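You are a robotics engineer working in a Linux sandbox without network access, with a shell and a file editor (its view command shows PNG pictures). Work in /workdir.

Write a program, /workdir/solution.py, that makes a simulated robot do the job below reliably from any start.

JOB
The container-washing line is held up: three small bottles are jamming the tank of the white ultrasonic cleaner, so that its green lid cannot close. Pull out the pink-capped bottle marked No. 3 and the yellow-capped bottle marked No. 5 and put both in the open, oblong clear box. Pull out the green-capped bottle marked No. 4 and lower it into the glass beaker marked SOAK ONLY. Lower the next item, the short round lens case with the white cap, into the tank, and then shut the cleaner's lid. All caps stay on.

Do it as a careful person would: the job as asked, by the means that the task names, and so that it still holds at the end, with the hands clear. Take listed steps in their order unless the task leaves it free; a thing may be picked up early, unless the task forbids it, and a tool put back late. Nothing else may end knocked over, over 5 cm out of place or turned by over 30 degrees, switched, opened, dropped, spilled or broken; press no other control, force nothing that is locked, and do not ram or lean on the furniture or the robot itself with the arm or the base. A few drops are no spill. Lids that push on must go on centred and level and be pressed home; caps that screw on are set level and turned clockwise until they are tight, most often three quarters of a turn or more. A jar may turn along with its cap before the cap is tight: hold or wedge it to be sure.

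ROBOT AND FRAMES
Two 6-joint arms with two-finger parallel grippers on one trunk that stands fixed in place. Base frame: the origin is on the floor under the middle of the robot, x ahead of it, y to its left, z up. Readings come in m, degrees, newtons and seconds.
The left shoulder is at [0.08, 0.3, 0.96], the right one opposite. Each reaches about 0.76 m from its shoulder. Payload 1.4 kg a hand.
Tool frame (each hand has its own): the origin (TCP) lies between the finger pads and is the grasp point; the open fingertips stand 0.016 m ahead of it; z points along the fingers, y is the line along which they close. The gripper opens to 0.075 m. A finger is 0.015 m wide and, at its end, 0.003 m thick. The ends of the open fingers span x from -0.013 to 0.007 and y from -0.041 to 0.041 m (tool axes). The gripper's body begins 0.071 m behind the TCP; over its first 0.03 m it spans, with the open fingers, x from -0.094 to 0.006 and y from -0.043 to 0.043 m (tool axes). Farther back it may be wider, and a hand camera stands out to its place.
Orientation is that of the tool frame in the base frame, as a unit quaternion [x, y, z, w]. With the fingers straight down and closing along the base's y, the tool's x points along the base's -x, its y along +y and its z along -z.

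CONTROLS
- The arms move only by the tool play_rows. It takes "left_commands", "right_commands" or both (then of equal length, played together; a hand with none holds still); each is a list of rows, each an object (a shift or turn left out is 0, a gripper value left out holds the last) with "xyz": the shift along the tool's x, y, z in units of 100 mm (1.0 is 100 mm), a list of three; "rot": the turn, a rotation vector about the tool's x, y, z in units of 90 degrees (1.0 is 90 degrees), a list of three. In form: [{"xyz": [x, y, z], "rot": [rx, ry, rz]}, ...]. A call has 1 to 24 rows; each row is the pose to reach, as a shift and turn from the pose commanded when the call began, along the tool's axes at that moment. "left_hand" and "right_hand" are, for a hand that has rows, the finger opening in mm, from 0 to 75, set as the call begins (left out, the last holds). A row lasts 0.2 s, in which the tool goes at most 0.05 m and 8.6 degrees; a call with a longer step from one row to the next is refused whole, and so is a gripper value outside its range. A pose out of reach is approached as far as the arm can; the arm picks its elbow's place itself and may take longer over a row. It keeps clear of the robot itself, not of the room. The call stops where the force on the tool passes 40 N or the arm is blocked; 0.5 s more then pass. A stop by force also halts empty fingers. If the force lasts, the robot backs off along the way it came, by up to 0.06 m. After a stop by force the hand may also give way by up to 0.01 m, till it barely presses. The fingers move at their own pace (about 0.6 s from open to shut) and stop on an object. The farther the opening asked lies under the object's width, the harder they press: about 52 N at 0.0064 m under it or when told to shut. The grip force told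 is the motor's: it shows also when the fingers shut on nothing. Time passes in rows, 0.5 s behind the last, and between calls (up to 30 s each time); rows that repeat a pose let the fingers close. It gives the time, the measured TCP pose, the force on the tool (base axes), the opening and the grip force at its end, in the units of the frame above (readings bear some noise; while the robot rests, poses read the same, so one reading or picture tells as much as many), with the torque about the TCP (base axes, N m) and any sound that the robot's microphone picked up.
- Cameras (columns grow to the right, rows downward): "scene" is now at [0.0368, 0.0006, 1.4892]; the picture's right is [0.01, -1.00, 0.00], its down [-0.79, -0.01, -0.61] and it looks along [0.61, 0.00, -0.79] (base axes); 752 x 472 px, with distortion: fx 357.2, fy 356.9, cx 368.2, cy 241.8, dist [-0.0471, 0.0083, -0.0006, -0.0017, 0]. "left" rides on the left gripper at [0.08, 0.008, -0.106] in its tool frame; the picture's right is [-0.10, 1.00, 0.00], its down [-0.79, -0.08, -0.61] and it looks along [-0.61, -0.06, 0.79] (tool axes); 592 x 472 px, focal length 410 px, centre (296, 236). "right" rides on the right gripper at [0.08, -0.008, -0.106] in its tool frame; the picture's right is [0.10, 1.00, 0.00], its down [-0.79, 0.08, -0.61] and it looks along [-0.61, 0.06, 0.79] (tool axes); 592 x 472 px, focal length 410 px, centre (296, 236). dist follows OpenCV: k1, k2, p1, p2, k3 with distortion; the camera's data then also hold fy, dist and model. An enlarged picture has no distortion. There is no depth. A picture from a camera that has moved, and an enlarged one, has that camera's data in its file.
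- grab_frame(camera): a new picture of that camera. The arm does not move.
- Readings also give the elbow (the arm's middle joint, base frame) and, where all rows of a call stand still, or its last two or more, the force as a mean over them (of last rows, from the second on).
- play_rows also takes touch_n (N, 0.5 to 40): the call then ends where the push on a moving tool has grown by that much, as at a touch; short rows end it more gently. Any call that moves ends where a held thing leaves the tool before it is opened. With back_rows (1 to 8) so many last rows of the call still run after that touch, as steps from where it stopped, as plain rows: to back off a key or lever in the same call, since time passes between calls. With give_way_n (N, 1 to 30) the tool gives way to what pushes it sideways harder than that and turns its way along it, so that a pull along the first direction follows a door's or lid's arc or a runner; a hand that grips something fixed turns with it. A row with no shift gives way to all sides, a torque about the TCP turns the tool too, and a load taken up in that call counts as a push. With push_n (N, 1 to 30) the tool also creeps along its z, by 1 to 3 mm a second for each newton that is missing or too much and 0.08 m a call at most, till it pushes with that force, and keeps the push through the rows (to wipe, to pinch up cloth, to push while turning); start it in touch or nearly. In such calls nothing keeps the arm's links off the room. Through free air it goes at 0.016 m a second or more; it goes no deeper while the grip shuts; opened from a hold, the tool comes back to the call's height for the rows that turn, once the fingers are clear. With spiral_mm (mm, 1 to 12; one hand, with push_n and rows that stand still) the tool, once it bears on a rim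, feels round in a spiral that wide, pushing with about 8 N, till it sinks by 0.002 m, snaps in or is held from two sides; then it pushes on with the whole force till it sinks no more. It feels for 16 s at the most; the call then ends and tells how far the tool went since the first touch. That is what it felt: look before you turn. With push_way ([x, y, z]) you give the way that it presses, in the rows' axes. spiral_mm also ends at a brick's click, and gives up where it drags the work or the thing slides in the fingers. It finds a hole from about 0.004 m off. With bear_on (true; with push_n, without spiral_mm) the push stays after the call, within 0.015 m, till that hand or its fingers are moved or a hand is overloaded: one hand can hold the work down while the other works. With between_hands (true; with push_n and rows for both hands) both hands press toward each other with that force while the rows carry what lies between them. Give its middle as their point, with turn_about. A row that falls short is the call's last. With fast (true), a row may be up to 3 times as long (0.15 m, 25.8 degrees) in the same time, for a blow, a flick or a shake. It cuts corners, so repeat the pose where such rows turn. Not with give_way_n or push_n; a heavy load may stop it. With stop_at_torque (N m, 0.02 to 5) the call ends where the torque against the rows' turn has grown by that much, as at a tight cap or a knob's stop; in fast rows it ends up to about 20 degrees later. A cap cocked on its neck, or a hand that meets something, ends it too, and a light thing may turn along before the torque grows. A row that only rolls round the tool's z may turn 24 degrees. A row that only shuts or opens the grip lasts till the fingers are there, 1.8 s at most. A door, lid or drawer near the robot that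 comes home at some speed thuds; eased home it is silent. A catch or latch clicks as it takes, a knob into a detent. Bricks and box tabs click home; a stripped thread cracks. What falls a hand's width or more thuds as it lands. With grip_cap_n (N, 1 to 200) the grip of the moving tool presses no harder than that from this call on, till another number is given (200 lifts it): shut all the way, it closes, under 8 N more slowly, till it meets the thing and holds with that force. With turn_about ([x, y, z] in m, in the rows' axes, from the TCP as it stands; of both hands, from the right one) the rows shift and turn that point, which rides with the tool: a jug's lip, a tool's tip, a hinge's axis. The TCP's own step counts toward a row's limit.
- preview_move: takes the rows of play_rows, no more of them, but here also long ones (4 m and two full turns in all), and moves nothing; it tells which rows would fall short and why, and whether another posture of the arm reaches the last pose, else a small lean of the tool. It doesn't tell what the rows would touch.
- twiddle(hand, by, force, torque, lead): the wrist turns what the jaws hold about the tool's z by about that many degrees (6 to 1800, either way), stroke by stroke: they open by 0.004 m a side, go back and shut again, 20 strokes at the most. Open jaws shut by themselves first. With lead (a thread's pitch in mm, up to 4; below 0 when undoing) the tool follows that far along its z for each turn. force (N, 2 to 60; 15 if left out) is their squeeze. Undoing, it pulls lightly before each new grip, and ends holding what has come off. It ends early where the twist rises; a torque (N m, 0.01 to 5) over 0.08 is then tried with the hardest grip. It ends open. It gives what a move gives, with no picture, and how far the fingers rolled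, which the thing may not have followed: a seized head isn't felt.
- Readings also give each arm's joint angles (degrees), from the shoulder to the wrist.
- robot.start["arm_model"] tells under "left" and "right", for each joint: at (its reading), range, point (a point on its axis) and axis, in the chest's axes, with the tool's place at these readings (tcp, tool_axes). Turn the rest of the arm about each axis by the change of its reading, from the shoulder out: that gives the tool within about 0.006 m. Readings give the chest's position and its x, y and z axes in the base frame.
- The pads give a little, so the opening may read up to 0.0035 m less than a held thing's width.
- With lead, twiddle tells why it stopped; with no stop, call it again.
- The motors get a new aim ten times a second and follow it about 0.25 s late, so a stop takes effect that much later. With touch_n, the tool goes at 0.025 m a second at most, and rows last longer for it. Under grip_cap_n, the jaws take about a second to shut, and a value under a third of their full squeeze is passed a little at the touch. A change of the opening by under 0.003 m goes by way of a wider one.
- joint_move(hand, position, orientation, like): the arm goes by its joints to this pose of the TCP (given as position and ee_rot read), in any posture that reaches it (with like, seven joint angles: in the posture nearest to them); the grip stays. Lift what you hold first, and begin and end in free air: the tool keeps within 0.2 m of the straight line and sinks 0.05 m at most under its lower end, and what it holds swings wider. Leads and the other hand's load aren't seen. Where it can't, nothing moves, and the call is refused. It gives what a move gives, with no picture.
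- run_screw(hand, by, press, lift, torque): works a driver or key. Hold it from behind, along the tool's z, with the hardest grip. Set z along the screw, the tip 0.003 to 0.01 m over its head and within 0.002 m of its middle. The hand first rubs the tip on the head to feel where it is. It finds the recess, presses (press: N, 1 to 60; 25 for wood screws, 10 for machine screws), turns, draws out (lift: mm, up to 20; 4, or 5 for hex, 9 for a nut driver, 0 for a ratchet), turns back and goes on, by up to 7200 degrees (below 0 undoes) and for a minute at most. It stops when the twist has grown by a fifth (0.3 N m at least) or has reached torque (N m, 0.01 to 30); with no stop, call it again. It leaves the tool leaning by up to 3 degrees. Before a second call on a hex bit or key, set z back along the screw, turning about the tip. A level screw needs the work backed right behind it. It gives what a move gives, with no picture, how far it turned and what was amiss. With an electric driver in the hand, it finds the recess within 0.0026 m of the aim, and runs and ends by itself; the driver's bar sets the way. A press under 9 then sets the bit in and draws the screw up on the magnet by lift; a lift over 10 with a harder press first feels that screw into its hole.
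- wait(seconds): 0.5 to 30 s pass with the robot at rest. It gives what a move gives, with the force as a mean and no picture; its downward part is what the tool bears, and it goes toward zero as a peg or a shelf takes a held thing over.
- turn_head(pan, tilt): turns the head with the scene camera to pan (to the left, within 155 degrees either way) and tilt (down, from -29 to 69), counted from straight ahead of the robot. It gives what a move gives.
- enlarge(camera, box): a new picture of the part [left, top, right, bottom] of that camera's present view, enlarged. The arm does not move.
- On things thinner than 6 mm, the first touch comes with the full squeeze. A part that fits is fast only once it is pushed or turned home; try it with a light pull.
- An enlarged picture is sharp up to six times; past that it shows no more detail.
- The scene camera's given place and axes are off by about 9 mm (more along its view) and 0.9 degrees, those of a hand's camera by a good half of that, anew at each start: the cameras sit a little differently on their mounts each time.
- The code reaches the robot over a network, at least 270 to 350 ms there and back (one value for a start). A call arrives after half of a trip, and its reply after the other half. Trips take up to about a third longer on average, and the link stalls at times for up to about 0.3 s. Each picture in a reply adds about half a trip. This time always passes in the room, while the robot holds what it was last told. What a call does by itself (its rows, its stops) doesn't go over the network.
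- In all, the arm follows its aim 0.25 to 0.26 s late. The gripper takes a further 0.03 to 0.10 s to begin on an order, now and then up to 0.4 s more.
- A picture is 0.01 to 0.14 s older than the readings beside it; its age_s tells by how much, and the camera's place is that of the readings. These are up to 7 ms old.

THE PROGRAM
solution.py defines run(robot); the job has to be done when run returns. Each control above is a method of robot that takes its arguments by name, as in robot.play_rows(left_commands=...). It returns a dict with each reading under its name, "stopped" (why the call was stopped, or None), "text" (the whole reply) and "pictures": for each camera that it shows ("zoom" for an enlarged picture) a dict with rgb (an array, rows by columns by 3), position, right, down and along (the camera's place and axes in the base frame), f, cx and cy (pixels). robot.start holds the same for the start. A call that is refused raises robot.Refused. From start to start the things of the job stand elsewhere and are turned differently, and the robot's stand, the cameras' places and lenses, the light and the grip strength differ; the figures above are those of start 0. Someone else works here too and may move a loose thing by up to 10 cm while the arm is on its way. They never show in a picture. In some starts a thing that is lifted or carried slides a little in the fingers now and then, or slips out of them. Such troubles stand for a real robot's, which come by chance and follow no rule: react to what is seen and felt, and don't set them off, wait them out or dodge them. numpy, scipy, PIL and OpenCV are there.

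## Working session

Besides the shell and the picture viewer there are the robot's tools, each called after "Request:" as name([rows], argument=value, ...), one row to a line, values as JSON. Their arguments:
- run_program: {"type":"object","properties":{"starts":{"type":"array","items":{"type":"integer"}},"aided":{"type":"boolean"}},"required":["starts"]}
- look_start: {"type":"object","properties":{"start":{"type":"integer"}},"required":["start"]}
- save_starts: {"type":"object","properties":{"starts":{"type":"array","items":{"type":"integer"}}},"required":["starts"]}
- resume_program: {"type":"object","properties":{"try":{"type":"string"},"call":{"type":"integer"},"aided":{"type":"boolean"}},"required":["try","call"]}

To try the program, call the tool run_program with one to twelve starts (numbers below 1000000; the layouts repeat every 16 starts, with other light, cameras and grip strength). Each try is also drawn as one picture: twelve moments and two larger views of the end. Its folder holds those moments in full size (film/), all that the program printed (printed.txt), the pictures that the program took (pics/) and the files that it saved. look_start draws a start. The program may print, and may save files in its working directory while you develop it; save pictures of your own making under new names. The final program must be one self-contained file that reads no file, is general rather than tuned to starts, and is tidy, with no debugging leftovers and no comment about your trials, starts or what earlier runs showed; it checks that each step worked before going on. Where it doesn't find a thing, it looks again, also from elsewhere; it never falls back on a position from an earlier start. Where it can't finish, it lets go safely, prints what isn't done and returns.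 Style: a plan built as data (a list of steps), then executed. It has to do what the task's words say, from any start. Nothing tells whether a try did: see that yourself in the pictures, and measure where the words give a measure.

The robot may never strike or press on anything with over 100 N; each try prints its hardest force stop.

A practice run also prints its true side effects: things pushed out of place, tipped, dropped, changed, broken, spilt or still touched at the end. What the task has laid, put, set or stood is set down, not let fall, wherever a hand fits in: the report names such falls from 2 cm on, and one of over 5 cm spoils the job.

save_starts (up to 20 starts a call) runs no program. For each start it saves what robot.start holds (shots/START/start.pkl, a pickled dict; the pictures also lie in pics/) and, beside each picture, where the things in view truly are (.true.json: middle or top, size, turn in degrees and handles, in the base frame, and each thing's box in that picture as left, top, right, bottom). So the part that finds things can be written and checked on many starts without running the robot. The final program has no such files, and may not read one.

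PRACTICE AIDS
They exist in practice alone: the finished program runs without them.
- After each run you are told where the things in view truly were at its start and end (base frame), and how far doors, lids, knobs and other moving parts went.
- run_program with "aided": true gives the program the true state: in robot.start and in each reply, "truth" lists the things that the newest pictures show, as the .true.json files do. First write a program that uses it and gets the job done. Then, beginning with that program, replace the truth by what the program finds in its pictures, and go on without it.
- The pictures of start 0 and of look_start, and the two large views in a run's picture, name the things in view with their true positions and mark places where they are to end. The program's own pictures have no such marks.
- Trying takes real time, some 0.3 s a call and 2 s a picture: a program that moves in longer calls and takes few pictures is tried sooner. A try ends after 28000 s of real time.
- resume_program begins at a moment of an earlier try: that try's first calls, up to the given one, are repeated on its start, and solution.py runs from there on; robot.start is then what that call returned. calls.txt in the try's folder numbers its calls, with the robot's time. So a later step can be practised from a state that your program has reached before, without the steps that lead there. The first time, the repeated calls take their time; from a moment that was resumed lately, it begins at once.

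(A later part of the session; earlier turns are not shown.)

```bash
cd /workdir; ls; ls src dev runs | head -100; wc -l src/*.py dev/*.py; cat dev/build.sh
```

```text
dev
old
pics
runs
shots
solution.py
src
start0
dev:
base.py
build.sh
bundle.py
data.py
debug.py
e1.py
e2.py
e3.py
e4.py
e5.py
ed.py
kin.py
layouts.pkl
lib.py
mont.py
motion.py
rel.py
show.py
summ.py

runs:
002_start0
003_start0
004_start0
004_start2
005_start2
005_start21
006_start1
006_start3
006_start4
006_start5
006_start6
006_start7
007_start100
007_start101
007_start102
007_start103
007_start96
007_start97
007_start98
007_start99
008_start104
009_start105
009_start106
009_start107
009_start108
009_start109
009_start110
009_start111
009_start112
010_start113
010_start114
010_start115
010_start116
010_start117
010_start118
010_start119
010_start120
010_start121
010_start122

src:
p1_geometry.py
p2_vision.py
p3_things.py
p4_arm.py
p5_scene.py
p6_job.py
   108 src/p1_geometry.py
   206 src/p2_vision.py
   177 src/p3_things.py
   263 src/p4_arm.py
   224 src/p5_scene.py
   465 src/p6_job.py
    49 dev/base.py
    64 dev/bundle.py
    14 dev/data.py
   102 dev/debug.py
    24 dev/e1.py
    71 dev/e2.py
    32 dev/e3.py
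    93 dev/e4.py
    23 dev/e5.py
     8 dev/ed.py
    48 dev/kin.py
    33 dev/lib.py
    14 dev/mont.py
    50 dev/motion.py
    10 dev/rel.py
     9 dev/show.py
    28 dev/summ.py
  2115 total
#!/bin/sh
cd /workdir; cat src/p[0-9]*.py > solution.py
[ "$1" = final ] || cat dev/debug.py >> solution.py
python3 -c "import solution"; wc -l solution.py
```

```bash
cd /workdir; cat src/p1*.py src/p2*.py
```

```text
"""Clears three bottles out of an ultrasonic cleaner, loads a lens case and shuts the lid.

The head's camera finds the things by fitting their outlines to its pictures. The arms are soft and
their readings are off, so each hand's camera tells where that hand really is before it takes hold.
The plan at the end of the file lists the steps; each is tried till its own check passes.
"""
import itertools
from collections import namedtuple

import cv2
import numpy as np
from scipy.spatial.transform import Rotation

UP = np.array([0.0, 0.0, 1.0])


class Trouble(Exception):
    """A step did not work out; the text says what was seen or felt."""


# ---------------------------------------------------------------- geometry

def rotation(vector):
    return Rotation.from_rotvec(vector).as_matrix()


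def rotation_vector(matrix):
    return Rotation.from_matrix(matrix).as_rotvec()


def length(vectors):
    return np.linalg.norm(vectors, axis=-1)


def dot(first, second):
    return np.sum(first * second, axis=-1)


def unit(vectors):
    return vectors / length(vectors)[..., None]


def heading(yaw):
    return np.array([np.cos(yaw), np.sin(yaw), 0.0])


def aim(yaw, pitch):
    """Tool axes that close level; pitch 0 has the fingers down, a right angle has them level."""
    along = np.sin(pitch) * heading(yaw) - np.cos(pitch) * UP
    closing = heading(yaw + np.pi / 2)
    return np.column_stack([np.cross(closing, along), closing, along])


def turn_onto(start, goal):
    """The shortest turn that takes one direction to another."""
    axis = np.cross(start, goal)
    return rotation(axis * np.arctan2(length(axis), start @ goal) / max(length(axis), 1e-9))


def turns_about(axis):
    """Turns all the way round an axis."""
    return rotation(np.outer(np.radians(np.arange(0, 360, 8)), axis))


def carried(points, position, axes):
    """Where points of a frame lie when it has a pose, or each of many poses."""
    return points @ np.swapaxes(axes, -1, -2) + position[..., None, :]


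def placed(points, position, yaw=0.0):
    return points @ rotation(yaw * UP).T + position


def oval(half_x, half_y, height, power=2.0, count=48):
    """A level ring of points: an ellipse, or a squarer outline with a higher power."""
    angles = np.linspace(0, 2 * np.pi, count, endpoint=False)
    x, y = np.cos(angles), np.sin(angles)
    reach = (np.abs(x) ** power + np.abs(y) ** power) ** (-1 / power)
    return np.column_stack([half_x * reach * x, half_y * reach * y, np.full(count, height)])


def rounded(half_x, half_y, corner, height):
    """A level ring of points round a rectangle with rounded corners."""
    angles = np.linspace(0, 2 * np.pi, 40, endpoint=False) + np.pi / 40
    x, y = np.cos(angles), np.sin(angles)
    return np.column_stack([np.sign(x) * (half_x - corner) + corner * x,
                            np.sign(y) * (half_y - corner) + corner * y, np.full(40, height)])


def lathe(*profile):
    """The points of a round body, given as pairs of radius and height."""
    return np.vstack([oval(radius, radius, height, count=32) for radius, height in profile])


def block(xs, ys, zs):
    return np.array(list(itertools.product(xs, ys, zs)))


def between(start, goal, share):
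    """The pose that lies a share of the way from one pose to another."""
    return (start[0] + share * (goal[0] - start[0]),
            start[1] @ rotation(share * rotation_vector(start[1].T @ goal[1])))


def distance(start, goal):
    """How far apart two poses are, with a turn counted as a shift at arm's length."""
    return max(length(goal[0] - start[0]), 0.45 * length(rotation_vector(start[1].T @ goal[1])))


# ---------------------------------------------------------------- vision

# Colours as log(red / green) and log(blue / green), counted from the picture's white.
COLOURS = {"pink": (0.53, 0.24), "yellow": (0.2, -1.33), "green": (-0.64, -0.5),
           "teal": (-0.27, 0.0), "red": (1.1, -0.12)}
FAINT = 0.015  # the relative step in brightness that counts as half an edge

Fit = namedtuple("Fit", "values quality")
Outline = namedtuple("Outline", "mix normals kinds")


def best(fits):
    return max(fits, key=lambda fit: fit.quality, default=Fit(None, 0.0))


class View:
    """A picture and the camera that took it, with the search for modelled outlines in it.

    A shape is a function from a few values to a list of convex parts, front to back. Each part
    is its points and the kind of its edge: a colour, "dark" (darker than what is round it),
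    "line" (a thin dark line), "plain" (any contrast) or None (it only hides what is behind).
    """

    def __init__(self, picture, position, axes, screens=()):
        self.position, self.axes = position, axes
        self.focal = picture["f"]
        self.centre = np.array([picture["cx"], picture["cy"]]) - 0.5
        self.rgb = cv2.GaussianBlur(picture["rgb"].astype(np.float32), (0, 0), 0.8) + 4
        self.grey = self.rgb.mean(axis=2)
        self.size = np.array(self.grey.shape[::-1])
        chroma = np.log(self.rgb[..., ::2] / self.rgb[..., 1:2])
        self.chroma = chroma - np.median(chroma[self.grey >= np.percentile(self.grey, 75)], axis=0)
        self.masks = {}
        self.hidden = np.zeros(self.grey.shape, np.uint8)
        for points in screens:
            self.cover(self.hidden, points)

    def project(self, points):
        local = (points - self.position) @ self.axes
        return self.centre + self.focal * local[..., :2] / np.maximum(local[..., 2:], 0.01)

    def ray(self, pixel):
        return self.axes @ np.append((pixel - self.centre) / self.focal, 1.0)

    def shadow(self, points, height):
        """The outline that a convex body hides on a level."""
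        cast = self.position + (points - self.position) * (height - self.position[2]) / (points - self.position)[:, 2:]
        return cast[cv2.convexHull(cast[:, :2].astype(np.float32), returnPoints=False).ravel()]

    def on_level(self, pixel, height):
        ray = self.ray(pixel)
        return self.position + ray * (height - self.position[2]) / ray[2]

    @staticmethod
    def sample(image, pixels):
        return cv2.remap(image, pixels.astype(np.float32), None, cv2.INTER_LINEAR,
                         borderMode=cv2.BORDER_REPLICATE)

    def cover(self, image, points):
        corners = cv2.convexHull(np.clip(self.project(points), -4000, 4000).astype(np.int32))
        cv2.fillConvexPoly(image, corners, 1)
        cv2.polylines(image, [corners], True, 1, 5)

    def mask(self, colour):
        if colour not in self.masks:
            a, b = np.array(COLOURS[colour]) / np.dot(COLOURS[colour], COLOURS[colour])
            along, across = self.chroma @ [a, b], self.chroma @ [-b, a]
            width = 0.6 if colour == "teal" else 0.3
            self.masks[colour] = ((along > 0.55) & (np.abs(across) < width * along)
                                  & (self.grey > 12)).astype(np.float32)
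        return self.masks[colour]

    def blobs(self, colour, least):
        """The middle and area of each patch of a colour with at least so many pixels."""
        mask = cv2.morphologyEx(self.mask(colour).astype(np.uint8), cv2.MORPH_OPEN, np.ones((3, 3)))
        _, _, stats, middles = cv2.connectedComponentsWithStats(mask)
        return [(middle, area) for middle, area in zip(middles[1:], stats[1:, 4]) if area >= least]

    def outline(self, parts):
        """Samples the visible outline of the parts, each sample as a mix of two of their points."""
        total = sum(len(points) for points, _ in parts)
        hidden = self.hidden.copy()
        mixes, normals, kinds, first = [np.zeros((0, total))], [np.zeros((0, 2))], [], 0
        for points, kind in parts:
            pixels = self.project(points)
            hull = cv2.convexHull(pixels.astype(np.float32), returnPoints=False).ravel()
            if kind:
                sides = pixels[np.roll(hull, -1)] - pixels[hull]
                ends = np.cumsum(length(sides))
                stations = np.linspace(0, ends[-1], int(min(ends[-1] / 2.5, 200)), endpoint=False)
                side = np.searchsorted(ends, stations, side="right")
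                rest = (ends[side] - stations) / length(sides[side])
                mix = np.zeros((len(side), total))
                mix[np.arange(len(side)), first + hull[side]] = rest
                mix[np.arange(len(side)), first + np.roll(hull, -1)[side]] = 1 - rest
                at = np.round(mix[:, first:first + len(points)] @ pixels).astype(int)
                seen = np.all((at > 3) & (at < self.size - 4), axis=1)
                seen[seen] = hidden[at[seen, 1], at[seen, 0]] == 0
                mixes.append(mix[seen])
                normals.append(unit(sides[side][seen]) @ [[0, -1], [1, 0]])
                kinds += [kind] * int(seen.sum())
            self.cover(hidden, points)
            first += len(points)
        return Outline(np.vstack(mixes), np.vstack(normals), np.array(kinds))

    def edge_strength(self, kind, across):
        """How much an edge of a kind shows at each pixel of lines that cross it outward."""
        def shifted(profile, by):
            return np.roll(profile, -by, axis=1)

        rgb = self.sample(self.rgb, across)
        rgb = rgb / rgb.mean(axis=(1, 2), keepdims=True)
        step = shifted(rgb, 1) - shifted(rgb, -1)
        if kind == "dark":
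            return step.mean(axis=2)
        if kind == "plain":
            return np.abs(step.mean(axis=2))
        if kind == "line":
            grey = rgb.mean(axis=2)
            return np.minimum(shifted(grey, 4), shifted(grey, -4)) - grey - 0.08
        mask = self.sample(self.mask(kind), across)
        return length(step) * (shifted(mask, -3) - shifted(mask, 3))

    def edges(self, pixels, outline, reach):
        """For each outline sample, how far out the nearest fitting edge lies and how clear it is."""
        offsets = np.arange(-reach - 5, reach + 6)
        across = pixels[:, None] + offsets[:, None] * outline.normals[:, None]
        strength = np.zeros(across.shape[:2])
        for kind in set(outline.kinds):
            strength[outline.kinds == kind] = self.edge_strength(kind, across[outline.kinds == kind])
        strength = np.maximum(strength, 0)
        before, here, after = strength[:, 4:-6], strength[:, 5:-5], strength[:, 6:-4]
        offsets, across = offsets[5:-5], across[:, 5:-5]
        tangents = (outline.normals @ [[0, 1], [-1, 0]])[:, None]
        askew = np.log(self.sample(self.grey, across + tangents) / self.sample(self.grey, across - tangents))
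        clear = here ** 2 / (here ** 2 + FAINT ** 2 + 6 * askew ** 2) * ((here >= before) & (here >= after))
        merit = clear * here ** 0.25 * np.exp(-0.5 * (offsets / reach) ** 2)
        peak = np.arange(len(pixels)), merit.argmax(axis=1)
        fine = 0.5 * (after - before)[peak] / np.maximum((2 * here - before - after)[peak], 1e-6)
        return offsets[peak[1]] + np.clip(fine, -0.5, 0.5), clear[peak]

    def fit(self, shape, guess, spread, reaches=(8, 5, 3, 2)):
        """Adjusts a shape's values, known to within spread, till its outline lies on edges."""
        def pixels_at(values):
            return outline.mix @ self.project(np.vstack([points for points, _ in shape(values)]))

        guess, spread = np.array(guess, float), np.array(spread, float)
        values, quality = guess, 0.0
        for reach in reaches:
            outline = self.outline(shape(values))
            if len(outline.kinds) < 12:
                return Fit(guess, 0.0)
            pixels = pixels_at(values)
            shift, clear = self.edges(pixels, outline, reach)
            slopes = np.column_stack([((pixels_at(values + 0.01 * change) - pixels) * outline.normals).sum(axis=1)
                                      for change in np.diag(spread)]) / 0.01
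            step = np.zeros(len(values))
            for tolerance in np.geomspace(reach, max(0.7, reach / 5), 6):
                weighted = slopes.T * 0.3 * clear / (1 + ((shift - slopes @ step) / tolerance) ** 2) ** 2
                step = np.linalg.solve(weighted @ slopes + np.eye(len(values)),
                                       weighted @ shift + (guess - values) / spread)
            values = values + step * spread
            quality = float(np.mean(clear * (np.abs(shift - slopes @ step) < 1.3)))
        return Fit(values, quality)

    def register(self, shape, guess, spread, pivot, sway, reaches):
        """Like fit, but the camera may be off as well: by a shift and a turn about a pivot.

        The first six values of the result are that shift and turn; sway is how large they may be.
        """
        def swayed(values):
            turn = rotation(values[3:6])
            return [((points - pivot - values[:3]) @ turn + pivot, kind) for points, kind in shape(values[6:])]

        return self.fit(swayed, guess, np.append(sway, spread), reaches)

    def matches(self, rings, middle, half, count=6):
        """The likeliest places of some rings of points on one level, within half of a middle: x, y and which ring."""
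        cell, radius = 0.001, max(length(ring[:, :2]).max() for ring in rings)
        xs, ys = (np.arange(m - h - radius, m + h + radius, cell) for m, h in zip(middle, half))
        grid = np.dstack([*np.meshgrid(xs, ys), np.full((len(ys), len(xs)), rings[0][0, 2])])
        flat = np.log(self.sample(self.grey, self.project(grid)))
        dx, dy = cv2.Sobel(flat, -1, 1, 0) / 4, cv2.Sobel(flat, -1, 0, 1) / 4
        power = dx * dx + dy * dy + FAINT ** 2
        fields = [cv2.GaussianBlur(field / power, (0, 0), 1.0) for field in (dx * dx - dy * dy, 2 * dx * dy)]
        margin, scores = int(radius / cell) + 1, []
        for ring in rings:
            corners = ring[:, :2] / cell + margin
            stencil = np.zeros((2, 2 * margin + 1, 2 * margin + 1), np.float32)
            for start, end in zip(corners, np.roll(corners, -1, axis=0)):
                double = 2 * np.arctan2(*(end - start)[::-1])
                for layer, value in zip(stencil, (-np.cos(double), -np.sin(double))):
                    cv2.line(layer, np.round(start).astype(int), np.round(end).astype(int), float(value))
            scores.append(sum(cv2.filter2D(field, -1, layer) for field, layer in zip(fields, stencil)))
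        scores = np.array(scores)[:, margin:-margin, margin:-margin]
        top, places = scores.max(axis=0), []
        for _ in range(count):
            row, column = np.unravel_index(top.argmax(), top.shape)
            places.append((xs[column + margin], ys[row + margin], scores[:, row, column].argmax()))
            cv2.circle(top, (int(column), int(row)), 5, -1e9, -1)
        return places

    def places(self, ring, yaws, middle, half):
        """The likeliest places (x, y, yaw) of a level ring of points."""
        return [(x, y, yaws[which]) for x, y, which in self.matches([placed(ring, 0, yaw) for yaw in yaws], middle, half)]
```

```bash
cd /workdir; cat src/p3*.py src/p4*.py
```

```text
# ---------------------------------------------------------------- the things of the job

TABLE = 0.80  # the height of the sideboard's top

# A place to hold an item: its height on the axis, the width there, how far ahead of the TCP it is
# held, and how much worse it is than the firmest one.
Grip = namedtuple("Grip", "height width ahead cost")


class Thing:
    """A rigid thing: how it looks, the room it takes, and where it was last seen.

    The room it takes is a prism round a core rectangle. Its position is the middle of its foot.
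    """

    def __init__(self, name, parts, radius, height, core=(0.0, 0.0)):
        self.name, self.parts, self.radius, self.height, self.core = name, parts, radius, height, core
        self.position, self.axes = None, np.eye(3)

    @property
    def yaw(self):
        return np.arctan2(self.axes[1, 0], self.axes[0, 0])

    def stand(self, x, y, yaw, level=TABLE):
        self.position, self.axes = np.array([x, y, level]), rotation(yaw * UP)

    def look(self, position, axes):
        return [(carried(points, position, axes), kind) for points, kind in self.parts]

    def standing(self, values, level=TABLE):
        return self.look(np.array([values[0], values[1], level]), rotation(values[2] * UP))

    def around(self, points):
        """How far points lie beside the core, and how far above the foot."""
        local = (points - self.position) @ self.axes
        return length(np.maximum(np.abs(local[..., :2]) - self.core, 0)), local[..., 2]

    def gap(self, points):
        beside, above = self.around(points)
        return np.maximum(beside - self.radius, np.maximum(above - self.height, -above))


class Item(Thing):
    """A small round thing to be carried. Its first part is its cap; tilts are those that it may fall to."""

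    def __init__(self, name, parts, radius, height, grips, tilts, colour=None):
        super().__init__(name, parts, radius, height)
        self.grips, self.tilts, self.colour = grips, np.radians(tilts), colour
        self.cap_middle = (parts[0][0][:, 2].min() + height) / 2
        self.points = np.vstack([points for points, _ in parts])

    @property
    def upright(self):
        return self.axes[2, 2] > 0.97

    @property
    def middle(self):
        return self.point(self.height / 2)

    def point(self, height):
        return self.position + height * self.axes[:, 2]

    def resting(self, values, level):
        """Its position and axes on a level, from the x and y of its cap, its heading and its tilt."""
        axes = rotation(values[2] * UP) @ rotation([0, values[3], 0])
        return np.append(values[:2] - self.cap_middle * axes[:2, 2], level - (self.points @ axes[2]).min()), axes


class Vessel(Thing):
    """An open thing; hollow is its inner radius round the core. Its first part is the rim."""

    def __init__(self, name, parts, radius, height, hollow, floor, core=(0.0, 0.0)):
        super().__init__(name, parts, radius, height, core)
        self.hollow, self.floor = hollow, floor

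    def gap(self, points):
        beside, above = self.around(points)
        return np.maximum(super().gap(points), np.minimum(self.hollow - beside, above - self.floor))

    def holds(self, point):
        beside, above = self.around(point)
        return beside < self.hollow and above < self.height

    def spots(self):
        """Places on the floor for an item to stand."""
        if self.core[0] == self.core[1]:
            places = np.vstack([np.zeros(3), oval(0.007, 0.007, 0, count=12)])
        else:
            places = np.outer(np.linspace(-0.032, 0.032, 9), np.eye(3)[np.argmax(self.core)])
        return carried(places + self.floor * UP, self.position, self.axes)

    def postures(self, item):
        """Where an item's axis may point when it is set down, and at what cost; a squat one stands on either end."""
        return [(UP, 0.0), (-UP, 0.0)] if item.height < 3 * item.radius else [(UP, 0.0)]


class Table(Vessel):
    """The free places on the sideboard, where an item can be put down to be taken anew."""

    def __init__(self, places):
        super().__init__("sideboard", [], 0.0, 0.02, hollow=0.0, floor=0.0)
        self.places, self.position = places, places.mean(axis=0)

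    def spots(self):
        return self.places

    def postures(self, item):
        return [*super().postures(item), (heading(np.pi / 2), 1.0), (heading(-np.pi / 2), 1.0)]


class Cleaner(Vessel):
    """The ultrasonic cleaner, its x pointing to its back, with a lid that turns about a hinge there."""

    HINGE = np.array([0.068, 0.0, 0.122])
    OPENING = oval(0.0479, 0.0815, 0.1176, 4.6)
    PANEL = block([-0.0718, -0.0708], [-0.0608, 0.0608], [0.0323, 0.0765])
    LID = np.vstack([oval(0.0632, 0.1076, -0.0021, 4.6), oval(0.0616, 0.106, 0.0039, 4.6)]) - [0.0678, 0, 0]
    TAB = block([-0.1464, -0.125], [-0.0218, 0.0218], [0.0002, 0.0027])
    TAB_WIDTH = 0.0436

    def __init__(self):
        super().__init__("cleaner", [], 0.054, 0.118, hollow=0.03, floor=0.062, core=(0.018, 0.0515))
        self.lid = np.pi / 2

    def on_lid(self, points, angle):
        return points @ rotation([0, angle, 0]).T + self.HINGE

    def look(self, position, axes, lid=None):
        angle = self.lid if lid is None else lid
        parts = [(self.on_lid(self.LID, angle), "teal"), (self.on_lid(self.TAB, angle), "teal"),
                 (self.OPENING, "dark"), (self.PANEL, "teal")]
        return [(carried(points, position, axes), kind) for points, kind in parts]

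    def with_lid(self, values):
        return self.look(np.array([values[0], values[1], TABLE]), rotation(values[2] * UP), values[3])

    def near_walls(self, viewpoint):
        """The walls that hide some of the tank from a viewpoint."""
        x, y, _ = (viewpoint - self.position) @ self.axes
        walls = [block(np.sign(x) * np.array([0.048, 0.07]), [-0.1, 0.1], [0, self.height])] * int(abs(x) > 0.07)
        walls += [block([-0.07, 0.07], np.sign(y) * np.array([0.082, 0.1]), [0, self.height])] * int(abs(y) > 0.1)
        return [(carried(wall, self.position, self.axes), None) for wall in walls]

    def pinch_point(self, angle):
        return self.axes @ self.on_lid(np.array([-0.141, 0.0, 0.0015]), angle) + self.position

    def gap(self, points):
        local = ((points - self.position) @ self.axes - self.HINGE) @ rotation([0, self.lid, 0])
        to_lid = (np.abs(local - [-0.073, 0, 0]) - [0.073, 0.108, 0.004]).max(axis=-1)
        return np.minimum(super().gap(points), to_lid)


def bottle(colour):
    cap = lathe((0.0127, 0.0621), (0.0127, 0.0835), (0.0117, 0.0845))
    body = lathe((0.0145, 0.0), (0.017, 0.003), (0.017, 0.051), (0.015, 0.056), (0.011, 0.06))
    grips = [Grip(0.076, 0.0254, 0.0, 0.0), Grip(0.0775, 0.0254, 0.006, 0.1), Grip(0.0815, 0.0254, 0.006, 0.25),
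             Grip(0.035, 0.034, 0.004, 0.6)]
    return Item(f"{colour}-capped bottle", [(cap, colour), (body, "plain")], 0.017, 0.0845, grips, [30, 60, 90], colour)


def lens_case():
    cap = lathe((0.0187, 0.027), (0.0187, 0.038), (0.0177, 0.039))
    body = lathe((0.0152, 0.0), (0.0162, 0.002), (0.0162, 0.027))
    grips = [Grip(0.034, 0.0368, 0.0, 0.0), Grip(0.033, 0.0368, 0.005, 0.15), Grip(0.008, 0.0324, 0.003, 0.4)]
    return Item("lens case", [(cap, "plain"), (body, "plain")], 0.019, 0.039, grips, [85, 180])


def clear_box():
    rim = rounded(0.0811, 0.0453, 0.0263, 0.0605)
    body = np.vstack([rounded(0.0747, 0.0387, 0.02, 0.058), rounded(0.0707, 0.0352, 0.0184, 0.002)])
    return Vessel("clear box", [(rim, "plain"), (body, "dark")], 0.027, 0.061, 0.017, 0.004, core=(0.055, 0.019))


def beaker():
    return Vessel("beaker", [(oval(0.0347, 0.0347, 0.094), "line")], 0.037, 0.095, 0.0325, 0.004)


# ---------------------------------------------------------------- the robot

FAST, SLOW = 0.028, 0.008  # the longest step of a row
FULL_STRETCH = 0.507  # from shoulder to wrist, with the elbow still a little bent
SLACK = np.radians([0.2, 0.87, 0.7, 0.55, 0.12, 0.0])  # how far friction keeps each joint behind its aim
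SAG = np.radians([0.0, 0.0, 0.35, -0.2, 0.0, 0.0])  # a first guess of how far each joint hangs off its aim
LEVER = np.array([0.55, 0.55, 0.42, 0.24, 0.2, 1.0])  # how far the tool goes for a radian of each joint

# A finger's corners in the tool frame, y counted from its pad: the tip, then the root.
FINGER_TIP = np.array([[0.007, 0, 0.016], [0.007, 0.0022, 0.016], [-0.0053, 0, 0.016], [-0.0053, 0.0022, 0.016],
                       [0.007, 0.007, -0.011], [0.007, 0, -0.011], [-0.0264, 0, -0.011]])
FINGER_ROOT = np.vstack([FINGER_TIP[4:], [[0.007, 0.024, -0.052], [0.007, 0, -0.07], [-0.06, 0, -0.055]]])
PALM = block([-0.094, -0.044, 0.006], [-0.045, 0, 0.045], [-0.071, -0.1, -0.15])
STALK = block([0.02, 0.04, 0.06, 0.078, 0.1], [-0.02, 0.02], [-0.104, -0.132])


def fingers(part, opening):
    return [(part + [0, opening / 2, 0]) * [1, side, 1] for side in (-1, 1)]


def hand_points(opening):
    """Points all over the hand, in the tool frame."""
    edges = [np.linspace(start, end, 6) for start, end in
             ((FINGER_TIP[0], FINGER_ROOT[4]), (FINGER_TIP[1], FINGER_TIP[4]),
              (FINGER_TIP[4], FINGER_ROOT[3]), (FINGER_TIP[2], FINGER_ROOT[5]))]
    return np.vstack([*fingers(np.vstack(edges), opening), PALM, STALK])


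class Link:
    """The robot, with its latest readings."""

    def __init__(self, robot):
        self.robot, self.readings = robot, dict(robot.start)

    def call(self, control, **arguments):
        try:
            reply = getattr(self.robot, control)(**arguments)
        except self.robot.Refused as refusal:
            raise Trouble(f"{control} was refused: {refusal}") from refusal
        self.readings.update(reply)
        return reply


def camera_of(picture):
    return np.array(picture["position"]), np.column_stack([picture["right"], picture["down"], picture["along"]])


class Chain:
    """An arm's kinematics."""

    def __init__(self, model, chest):
        self.joints = [index for index, (low, high) in enumerate(model["range"]) if high > low]
        self.rest = np.radians(model["at"])[self.joints]
        self.limits = np.radians(model["range"])[self.joints].T
        self.points = np.array(model["point"])[self.joints] + chest
        self.axes = unit(np.array(model["axis"])[self.joints])
        self.tool = np.array(model["tcp"]) + chest, Rotation.from_matrix(np.transpose(model["tool_axes"])).as_matrix()

    def forward(self, angles):
        """The tool's position and axes, and a point on each joint's axis with that axis."""
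        turn, shift, points, axes = np.eye(3), np.zeros(3), [], []
        for point, axis, step in zip(self.points, self.axes, rotation(self.axes * (angles - self.rest)[:, None])):
            points.append(turn @ point + shift)
            axes.append(turn @ axis)
            turn, shift = turn @ step, turn @ (point - step @ point) + shift
        return turn @ self.tool[0] + shift, turn @ self.tool[1], np.array(points), np.array(axes)

    def solve(self, position, axes, angles):
        """The joint angles for a pose, near the given ones, or None."""
        for _ in range(50):
            now, now_axes, points, joint_axes = self.forward(angles)
            error = np.append(position - now, 0.3 * rotation_vector(axes @ now_axes.T))
            if length(error) < 1e-4:
                return angles
            slopes = np.vstack([np.cross(joint_axes, now - points).T, 0.3 * joint_axes.T])
            step = slopes.T @ np.linalg.solve(slopes @ slopes.T + 1e-5 * np.eye(6), error)
            angles = np.clip(angles + step * min(1, 0.4 / np.abs(step).max()), *self.limits)
        return None

    def outward(self, position):
        return unit((position - self.points[0]) * [1, 1, 0])

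    def posture(self, position, axes):
        """For poses: how far the wrist is from the shoulder, and how far it bends, turns aside and rolls."""
        wrist = position + axes @ [-0.0444, 0, -0.166]
        outward = self.outward(wrist)
        lateral = np.cross(UP, outward)
        aside = dot(axes[..., 2], lateral)
        along = unit(axes[..., 2] - aside[..., None] * lateral)
        normal = np.cross(lateral, along)
        span = wrist - 0.074 * along - np.append(self.points[0, :2], self.points[1, 2]) - 0.02 * outward
        forearm = np.arcsin(unit(span)[..., 2]) - np.arccos(np.minimum(length(span) / 0.516, 1))
        bend = forearm - np.arctan2(along[..., 2], dot(along, outward)) - np.radians(13)
        roll = np.arctan2(dot(axes[..., 1], normal), dot(axes[..., 0], normal))
        return length(span), bend, np.arcsin(np.clip(aside, -1, 1)), roll


class Arm:
    """An arm with its gripper and camera.

    Its poses are in the frame of the scene: offset and twist, learnt from the hand's pictures,
    lead from the motors' readings to where the tool really is.
    """

    def __init__(self, link, side):
        self.link, self.side = link, side
        self.chain = Chain(link.readings["arm_model"][side], np.array(link.readings["chest position"]))
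        self.offset, self.twist, self.sighted = np.zeros(3), np.eye(3), False
        self.aimed, self.sag = self.angles(), SAG.copy()
        self.mount = None  # the camera's position and axes in the tool frame
        self.load = None  # the held item
        self.hold = None  # its position and axes in the tool frame
        self.grip = None  # where it is held

    @property
    def width(self):
        return self.link.readings[f"{self.side}_width"]

    def reading(self):
        return (np.array(self.link.readings[f"{self.side}_position"]),
                Rotation.from_quat(self.link.readings[f"{self.side}_ee_rot"]).as_matrix())

    def angles(self):
        rough = np.radians(self.link.readings[f"{self.side}_joint angles"])[self.chain.joints]
        exact = self.chain.solve(*self.reading(), rough)
        return rough if exact is None else exact

    def pose(self):
        position, axes = self.reading()
        return position + self.offset, axes @ self.twist

    def as_read(self, position, axes):
        return position - self.offset, axes @ self.twist.T

    def bearing(self, position):
        outward = self.chain.outward(position)
        return np.arctan2(outward[1], outward[0])

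    def stretch(self, position, axes):
        return self.chain.posture(*self.as_read(position, axes))[0]

    def strain(self, position, axes):
        """How awkward poses are for the wrist; endless where the arm cannot take them."""
        stretch, bend, aside, roll = self.chain.posture(*self.as_read(position, axes))
        possible = ((0.15 < stretch) & (stretch < FULL_STRETCH - 0.003)
                    & (np.abs(bend) < 1.4) & (np.abs(aside) < 1.2) & (np.abs(roll) < 1.92))
        return np.where(possible, 0.08 * (aside ** 2 + roll ** 2), np.inf)

    def within_reach(self, position, axes):
        """These axes, with the fingers raised as far as it takes to reach the position."""
        across = np.cross(self.chain.outward(position), UP)
        for raised in np.radians(np.arange(0, 60, 0.25)):
            if self.stretch(position, rotation(raised * across) @ axes) < FULL_STRETCH:
                return rotation(raised * across) @ axes
        raise Trouble(f"the {self.side} arm does not reach {np.round(position, 2)}")

    def points(self):
        """Points all over the hand and what it holds, in the tool frame."""
        hand = hand_points(self.width)
        return hand if self.load is None else np.vstack([hand, carried(self.load.points, *self.hold)])

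    def joint_path(self, way, pace):
        """Joint angles for each row of a way through poses, easing in and out."""
        poses = [self.pose(), *way]
        marks = np.cumsum([0] + [distance(*pair) + 1e-9 for pair in itertools.pairwise(poses)])
        count = int(np.ceil(marks[-1] / pace * np.pi / 2))
        path = [self.angles()]
        for mark in marks[-1] * (1 - np.cos(np.pi * np.arange(1, count + 1) / count)) / 2:
            leg = min(np.searchsorted(marks, mark), len(way)) - 1
            position, axes = between(poses[leg], poses[leg + 1], (mark - marks[leg]) / (marks[leg + 1] - marks[leg]))
            path.append(self.chain.solve(*self.as_read(position, self.within_reach(position, axes)), path[-1]))
            if path[-1] is None:
                raise Trouble(f"the {self.side} arm cannot take the pose at {np.round(position, 2)}")
        return path

    def follow(self, way, pace):
        """Moves through poses; each joint is aimed ahead by the slack that friction gives it."""
        path = self.joint_path(way, pace)
        at, sense, aims = path[0], np.zeros(6), [self.aimed]
        for angles in path[1:]:
            moving = np.abs(angles - at) * LEVER > 0.0006
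            sense, at = np.where(moving, np.sign(angles - at), sense), np.where(moving, angles, at)
            ahead = np.where(moving, angles + sense * SLACK - self.sag, aims[-1])
            step = distance(self.chain.forward(aims[-1]), self.chain.forward(ahead))
            aims += list(np.linspace(aims[-1], ahead, int(step / 0.045) + 2)[1:])
        aims.append(aims[-1])
        for first in range(1, len(aims), 24):
            self.play(aims[first:first + 24])
        swung = np.abs(path[-1] - path[max(0, len(path) - 8)]) > np.radians(0.5)
        if length(self.pose()[0] - way[-1][0]) < 0.012:
            self.sag += 0.25 * swung * (self.angles() - self.aimed + sense * SLACK - self.sag)

    def play(self, aims):
        start, start_axes = self.chain.forward(self.aimed)[:2]
        rows = [{"xyz": (10 * (position - start) @ start_axes).tolist(),
                 "rot": (rotation_vector(start_axes.T @ axes) / (np.pi / 2)).tolist()}
                for position, axes, _, _ in map(self.chain.forward, aims)]
        stopped = self.link.call("play_rows", **{f"{self.side}_commands": rows})["stopped"]
        self.aimed = self.angles() if stopped else aims[-1]
        if stopped:
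            raise Trouble(f"the {self.side} arm was stopped: {stopped}")
        if self.load and not self.is_holding():
            raise Trouble(f"the {self.load.name} has slipped out")

    def go(self, position, axes, pace=SLOW, via=(), within=None):
        """Moves to a pose and, if asked, corrects till the tool is within that distance of it."""
        self.follow([*via, (position, axes)], pace)
        for _ in range(3):
            if within and length(self.pose()[0] - position) > within:
                self.follow([(position, axes)], SLOW)
        if within and length(self.pose()[0] - position) > within + 0.01:
            raise Trouble(f"the {self.side} hand stays {1000 * length(self.pose()[0] - position):.0f} mm from its goal")

    def settle_aim(self):
        """After a stop it is not known where the motors aim, so they are told in absolute terms."""
        position, axes = self.chain.forward(self.aimed)[:2]
        self.link.call("joint_move", hand=self.side, position=position.tolist(),
                       orientation=Rotation.from_matrix(axes).as_quat().tolist(),
                       like=self.link.readings[f"{self.side}_joint angles"])

    def is_holding(self):
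        return self.width > 0.015

    def set_fingers(self, opening, force=200):
        self.link.call("play_rows", grip_cap_n=force, **{f"{self.side}_commands": [{"xyz": [0, 0, 0]}] * 6,
                                                         f"{self.side}_hand": round(1000 * opening, 1)})

    def calibrate(self, picture):
        """Finds how the camera sits on the hand from where the fingertips show; True if they do."""
        (position, axes), (camera, camera_axes) = self.reading(), camera_of(picture)
        view = View(picture, (camera - position) @ axes, axes.T @ camera_axes)
        tips = [(points, "dark") for points in fingers(FINGER_TIP, self.width)]
        fit = best(view.register(lambda _: tips, [0, side, 0, 0, 0, 0], [], np.zeros(3), [0.01] * 3 + [0.007] * 3,
                                 (30, 20, 12, 6, 3, 2)) for side in (-0.006, 0, 0.006))
        turn = rotation(fit.values[3:])
        self.mount = turn @ view.position + fit.values[:3], turn @ view.axes
        return fit.quality > 0.45

    def picture(self):
        return self.link.call("grab_frame", camera=self.side)["pictures"][self.side]

    def view(self):
        picture = self.picture()
        position, axes = self.pose()
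        screens = [*fingers(FINGER_TIP, self.width), *fingers(FINGER_ROOT, self.width), PALM[PALM[:, 2] > -0.11]]
        return View(picture, position + axes @ self.mount[0], axes @ self.mount[1],
                    [carried(points, position, axes) for points in screens])

    def correct(self, change):
        """Takes over that the tool lies elsewhere than believed, by a shift and a turn about its point."""
        axes = self.pose()[1]
        self.offset = self.offset + change[:3]
        self.twist = self.twist @ axes.T @ rotation(change[3:6]) @ axes

    def take_up(self, item, grip):
        position, axes = self.pose()
        self.load, self.grip, self.hold = item, grip, ((item.position - position) @ axes, axes.T @ item.axes)

    def load_pose(self):
        position, axes = self.pose()
        return position + axes @ self.hold[0], axes @ self.hold[1]
```

```bash
cd /workdir; cat src/p5*.py
```

```text
# ---------------------------------------------------------------- what is where

HEAD_POSES = [(0, 52), (12, 46), (-12, 57)]  # pan and tilt: the usual one, then others to look again from
ROOM = 0.02  # a gap under this counts as crowded


class Scene:
    """Finds the things with the head's camera and knows how much room they leave."""

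    def __init__(self, link, arms):
        self.link, self.arms = link, arms
        self.cleaner = Cleaner()
        self.things = {"cleaner": self.cleaner, "box": clear_box(), "beaker": beaker(), "case": lens_case(),
                       "pink": bottle("pink"), "yellow": bottle("yellow"), "green": bottle("green"),
                       "timer": Thing("timer", [], 0.034, 0.062)}
        self.shift, self.turn = np.zeros(3), np.eye(3)  # what is wrong with the camera's given pose
        self.head, self.wide = None, None

    def turn_head(self, head):
        if head != self.head:
            self.link.call("turn_head", pan=head[0], tilt=head[1])
            self.head = head
        picture = self.link.call("grab_frame", camera="scene")["pictures"]["scene"]
        self.wide = View(picture, *camera_of(picture))

    def view(self, point, width=0.6):
        """An enlarged picture of so wide a stretch round a point."""
        wide = self.wide
        half = wide.size / wide.size[0] * wide.focal * width / 2 / ((point - wide.position) @ wide.axes[:, 2])
        middle = np.clip(wide.project(point), half, wide.size - half)
        box = [int(round(edge)) for edge in (*(middle - half), *(middle + half))]
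        picture = self.link.call("enlarge", camera="scene", box=box)["pictures"]["zoom"]
        position, axes = camera_of(picture)
        return View(picture, position + self.shift, self.turn @ axes, self.screens())

    def screens(self):
        """The parts of the robot that may hide things."""
        parts = []
        for arm in self.arms:
            position, axes = arm.pose()
            hand = [np.vstack(fingers(np.vstack([FINGER_TIP, FINGER_ROOT]), arm.width)), PALM, STALK]
            parts += [carried(points, position, axes) for points in hand]
            joints = arm.chain.forward(arm.angles())[2] + arm.offset
            parts += [(joints[index:index + 2, None] + block(*[[-0.035, 0.035]] * 3)).reshape(-1, 3) for index in (2, 3)]
        return parts

    def seen(self, *but):
        """The things that have been found and are not in a hand."""
        held = [arm.load for arm in self.arms]
        return [thing for thing in self.things.values()
                if thing.position is not None and thing not in held and thing not in but]

    def vessel_at(self, point):
        return next((thing for thing in self.seen() if isinstance(thing, Vessel) and thing.holds(point)), None)

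    def ground(self, point):
        """The height of what lies under a point."""
        under = np.append(point[:2], TABLE + 0.01)
        vessel = self.vessel_at(under)
        return TABLE + (vessel.floor if vessel else self.cleaner.height if self.cleaner.gap(under) < 0 else 0.0)

    def gaps(self, points, *but):
        """How near a set of points, or each of many, comes to each thing and to the table."""
        return np.array([thing.gap(points).min(axis=-1) for thing in self.seen(*but)] + [points[..., 2].min(axis=-1) - TABLE])

    def crowding(self, points, *but):
        """Zero where points keep their distance from the things, and one for each that they touch."""
        along_wall = ((points[..., 0] - self.cleaner.position[0] > 0.04) & (points[..., 2] > TABLE + 0.2)).any(axis=-1)
        return np.sum(np.maximum(1 - self.gaps(points, *but) / ROOM, 0) ** 2, axis=0) + 0.1 * along_wall

    def tiles(self, thing):
        """The middles of the stretches to search: where a thing was last, then all along the table."""
        along = [self.cleaner.position + [-0.05, side, 0] for side in (0, 0.33, -0.3)]
        return along if thing.position is None else [thing.position, *along]

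    def find(self, thing):
        """Looks for a thing and takes down where it is; True if it was found."""
        if thing is self.cleaner:
            return self.find_cleaner()
        if isinstance(thing, Vessel):
            return self.is_still_there(thing) or self.find_vessel(thing)
        return self.find_item(thing)

    def calibrate(self):
        """Finds the cleaner, and from its known size how high and how level the camera really is."""
        patches = self.wide.blobs("teal", 200)
        if not patches:
            return False
        lid = self.wide.on_level(max(patches, key=lambda patch: patch[1])[0], TABLE + 0.19)
        middle = lid - [0.066, 0, 0.08]
        view = self.view(middle)
        places = view.places(Cleaner.OPENING + TABLE * UP, np.radians(np.arange(-36, 37, 6)), middle[:2], (0.06, 0.06))
        fit = best(view.register(self.cleaner.with_lid, [0] * 6 + [*place, np.pi / 2], [0.1, 0.1, 0.3, 0.3],
                                 view.position, [0.01] * 6, (20, 12, 8, 5, 3, 2)) for place in places)
        if fit.quality < 0.5:
            return False
        self.shift, self.turn = self.shift + fit.values[:3], rotation(fit.values[3:6]) @ self.turn
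        self.cleaner.stand(*fit.values[6:9])
        self.cleaner.lid = fit.values[9]
        return True

    def find_cleaner(self):
        cleaner = self.cleaner
        view = self.view(cleaner.position + 0.13 * UP)

        def fitted(places):
            return best(view.fit(cleaner.with_lid, [*place, lid], [0.01, 0.01, 0.05, 0.2], (20, 12, 6, 3, 2))
                        for place in places for lid in np.radians([0, 15, 35, 55, 75, 88, 103]))

        fit = fitted([(*cleaner.position[:2], cleaner.yaw)])
        if fit.quality < 0.6:
            yaws = cleaner.yaw + np.radians(np.arange(-36, 37, 6))
            fit = best([fit, fitted(view.places(Cleaner.OPENING + TABLE * UP, yaws, cleaner.position[:2], (0.12, 0.12)))])
        if fit.quality < 0.45:
            return False
        cleaner.stand(*fit.values[:3])
        cleaner.lid = fit.values[3]
        return True

    def is_still_there(self, vessel):
        if vessel.position is None:
            return False
        view = self.view(vessel.position + 0.05 * UP, 0.5)
        fit = view.fit(vessel.standing, [*vessel.position[:2], vessel.yaw], [0.003, 0.003, 0.03], (4, 3, 2))
        if fit.quality < 0.5:
            return False
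        vessel.stand(*fit.values)
        return True

    def find_vessel(self, vessel):
        rim = vessel.parts[0][0] + TABLE * UP
        yaws = np.radians(np.arange(0, 180, 4)) if any(vessel.core) else [0.0]
        fits = []
        for middle in self.tiles(vessel):
            view = self.view(middle + 0.05 * UP)
            fits += [view.fit(vessel.standing, place, [0.01, 0.01, 0.1], (5, 3, 2))
                     for place in view.places(rim, yaws, middle[:2], (0.19, 0.2))
                     if self.cleaner.around(np.array([*place[:2], TABLE]))[0] > self.cleaner.radius + 0.02]
            if best(fits).quality > 0.6:
                break
        if best(fits).quality < 0.45:
            return False
        vessel.stand(*best(fits).values)
        return True

    def find_item(self, item, looks=None):
        """Looks for an item, standing or fallen, in the head's tiles or in the given pairs of view and middle."""
        fits = []
        for view, middle in looks or ((self.view(middle + 0.04 * UP), middle) for middle in self.tiles(item)):
            if item.upright:
                standing = best(self.item_fits(item, view, middle, [0.0], cap_alone=True))
                if standing.quality > 0.6 and (item.position is None or length(standing.values[0] - item.position) < 0.025):
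                    fits = [standing]
                    break
            fits += self.item_fits(item, view, middle, [0.0, *item.tilts])
            if best(fits).quality > 0.65:
                break
        if best(fits).quality < 0.45:
            return False
        item.position, item.axes = best(fits).values
        return True

    def item_fits(self, item, view, middle, tilts, cap_alone=False):
        """Fits of an item that rests at one of these tilts on the table, in the tank or on the cleaner."""
        for level, tilt in itertools.product(TABLE + np.array([0, self.cleaner.floor, self.cleaner.height]), tilts):
            in_tank = level == TABLE + self.cleaner.floor
            walls = self.cleaner.near_walls(view.position) if in_tank else []
            count = 1 if cap_alone and (item.colour or in_tank) else len(item.parts)
            free = 1.0 if np.sin(tilt) > 0.1 else 1e-4
            for guess in self.cap_places(item, view, middle, level, tilt):
                if self.can_rest(item, *item.resting(guess, level), slack=0.015):
                    fit = view.fit(lambda values: walls + item.look(*item.resting(values, level))[:count],
                                   guess, [0.01, 0.01, 0.3 * free, 0.15 * free], (8, 5, 3, 2))
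                    position, axes = item.resting(fit.values, level)
                    if self.can_rest(item, position, axes, slack=0.006):
                        ground = self.ground(position + item.height / 2 * axes[:, 2])
                        yield Fit(item.resting(fit.values, max(level, ground)), fit.quality)

    @staticmethod
    def cap_places(item, view, middle, level, tilt):
        """Guesses for the values of an item that rests on a level at a tilt."""
        yaws = np.radians(np.arange(0, 360, 24)) if np.sin(tilt) > 0.1 else [0.0]
        position, axes = item.resting([0, 0, 0, tilt], level)
        height = (position + item.cap_middle * axes[:, 2])[2]
        if item.colour:
            places = [(view.on_level(pixel, height), area) for pixel, area in view.blobs(item.colour, 100)]
            return [(*place[:2], yaw, tilt) for place, area in places for yaw in yaws
                    if area * (length(place - view.position) / view.focal) ** 2 < 0.0012]
        rings = [view.shadow(item.look(*item.resting([*middle[:2], yaw, tilt], level))[0][0], height) - middle * [1, 1, 0]
                 for yaw in yaws]
        return [(x, y, yaws[which], tilt) for x, y, which in view.matches(rings, middle[:2], (0.19, 0.2))]

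    def can_rest(self, item, position, axes, slack):
        """Whether an item in this pose has something under it, leans on something if it must, and is in nothing."""
        points = carried(item.points, position, axes)
        lowest = points[points[:, 2].argmin()]
        core = position + np.outer(np.linspace(0.2, 0.8, 4) * item.height, axes[:, 2])
        nearest = self.gaps(points[points[:, 2] > lowest[2] + 0.02], item)[:-1].min()
        return (abs(self.ground(core[core[:, 2].argmin()]) - lowest[2]) < 0.01
                and self.gaps(core, item)[:-1].min() > 0.012 - slack
                and (nearest < 2 * slack or not 0.2 < axes[2, 2] < 0.97))

    def free_table(self):
        """The places before and beside the cleaner where the head's camera sees nothing but the table."""
        places = []
        patch = block(*[np.linspace(-0.05, 0.05, 26)] * 2, [0]).reshape(26, 26, 3)
        for middle in self.tiles(Thing("", [], 0, 0)):
            view = self.view(middle)
            for place in middle + block([-0.085, -0.05], [-0.1, -0.05, 0, 0.05, 0.1], [0]):
                pixels = view.project(place + patch)
                shades = np.log(view.sample(view.grey, pixels))
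                if length(np.dstack(np.gradient(shades))).max() < 0.035 and not view.sample(view.hidden, pixels).any():
                    places.append(place)
        return Table(np.array(places)) if places else None

    def note_timer(self):
        """The red kitchen timer is tall enough to be in the way of the hand's camera."""
        timer = self.things["timer"]
        for pixel, _ in self.wide.blobs("red", 150):
            x, y, _ = self.wide.position + self.shift + self.turn @ (self.wide.on_level(pixel, TABLE + 0.055) - self.wide.position)
            if abs(x - self.cleaner.position[0]) < 0.25 and abs(y - self.cleaner.position[1]) < 0.55:
                timer.stand(x, y, 0.0)
```

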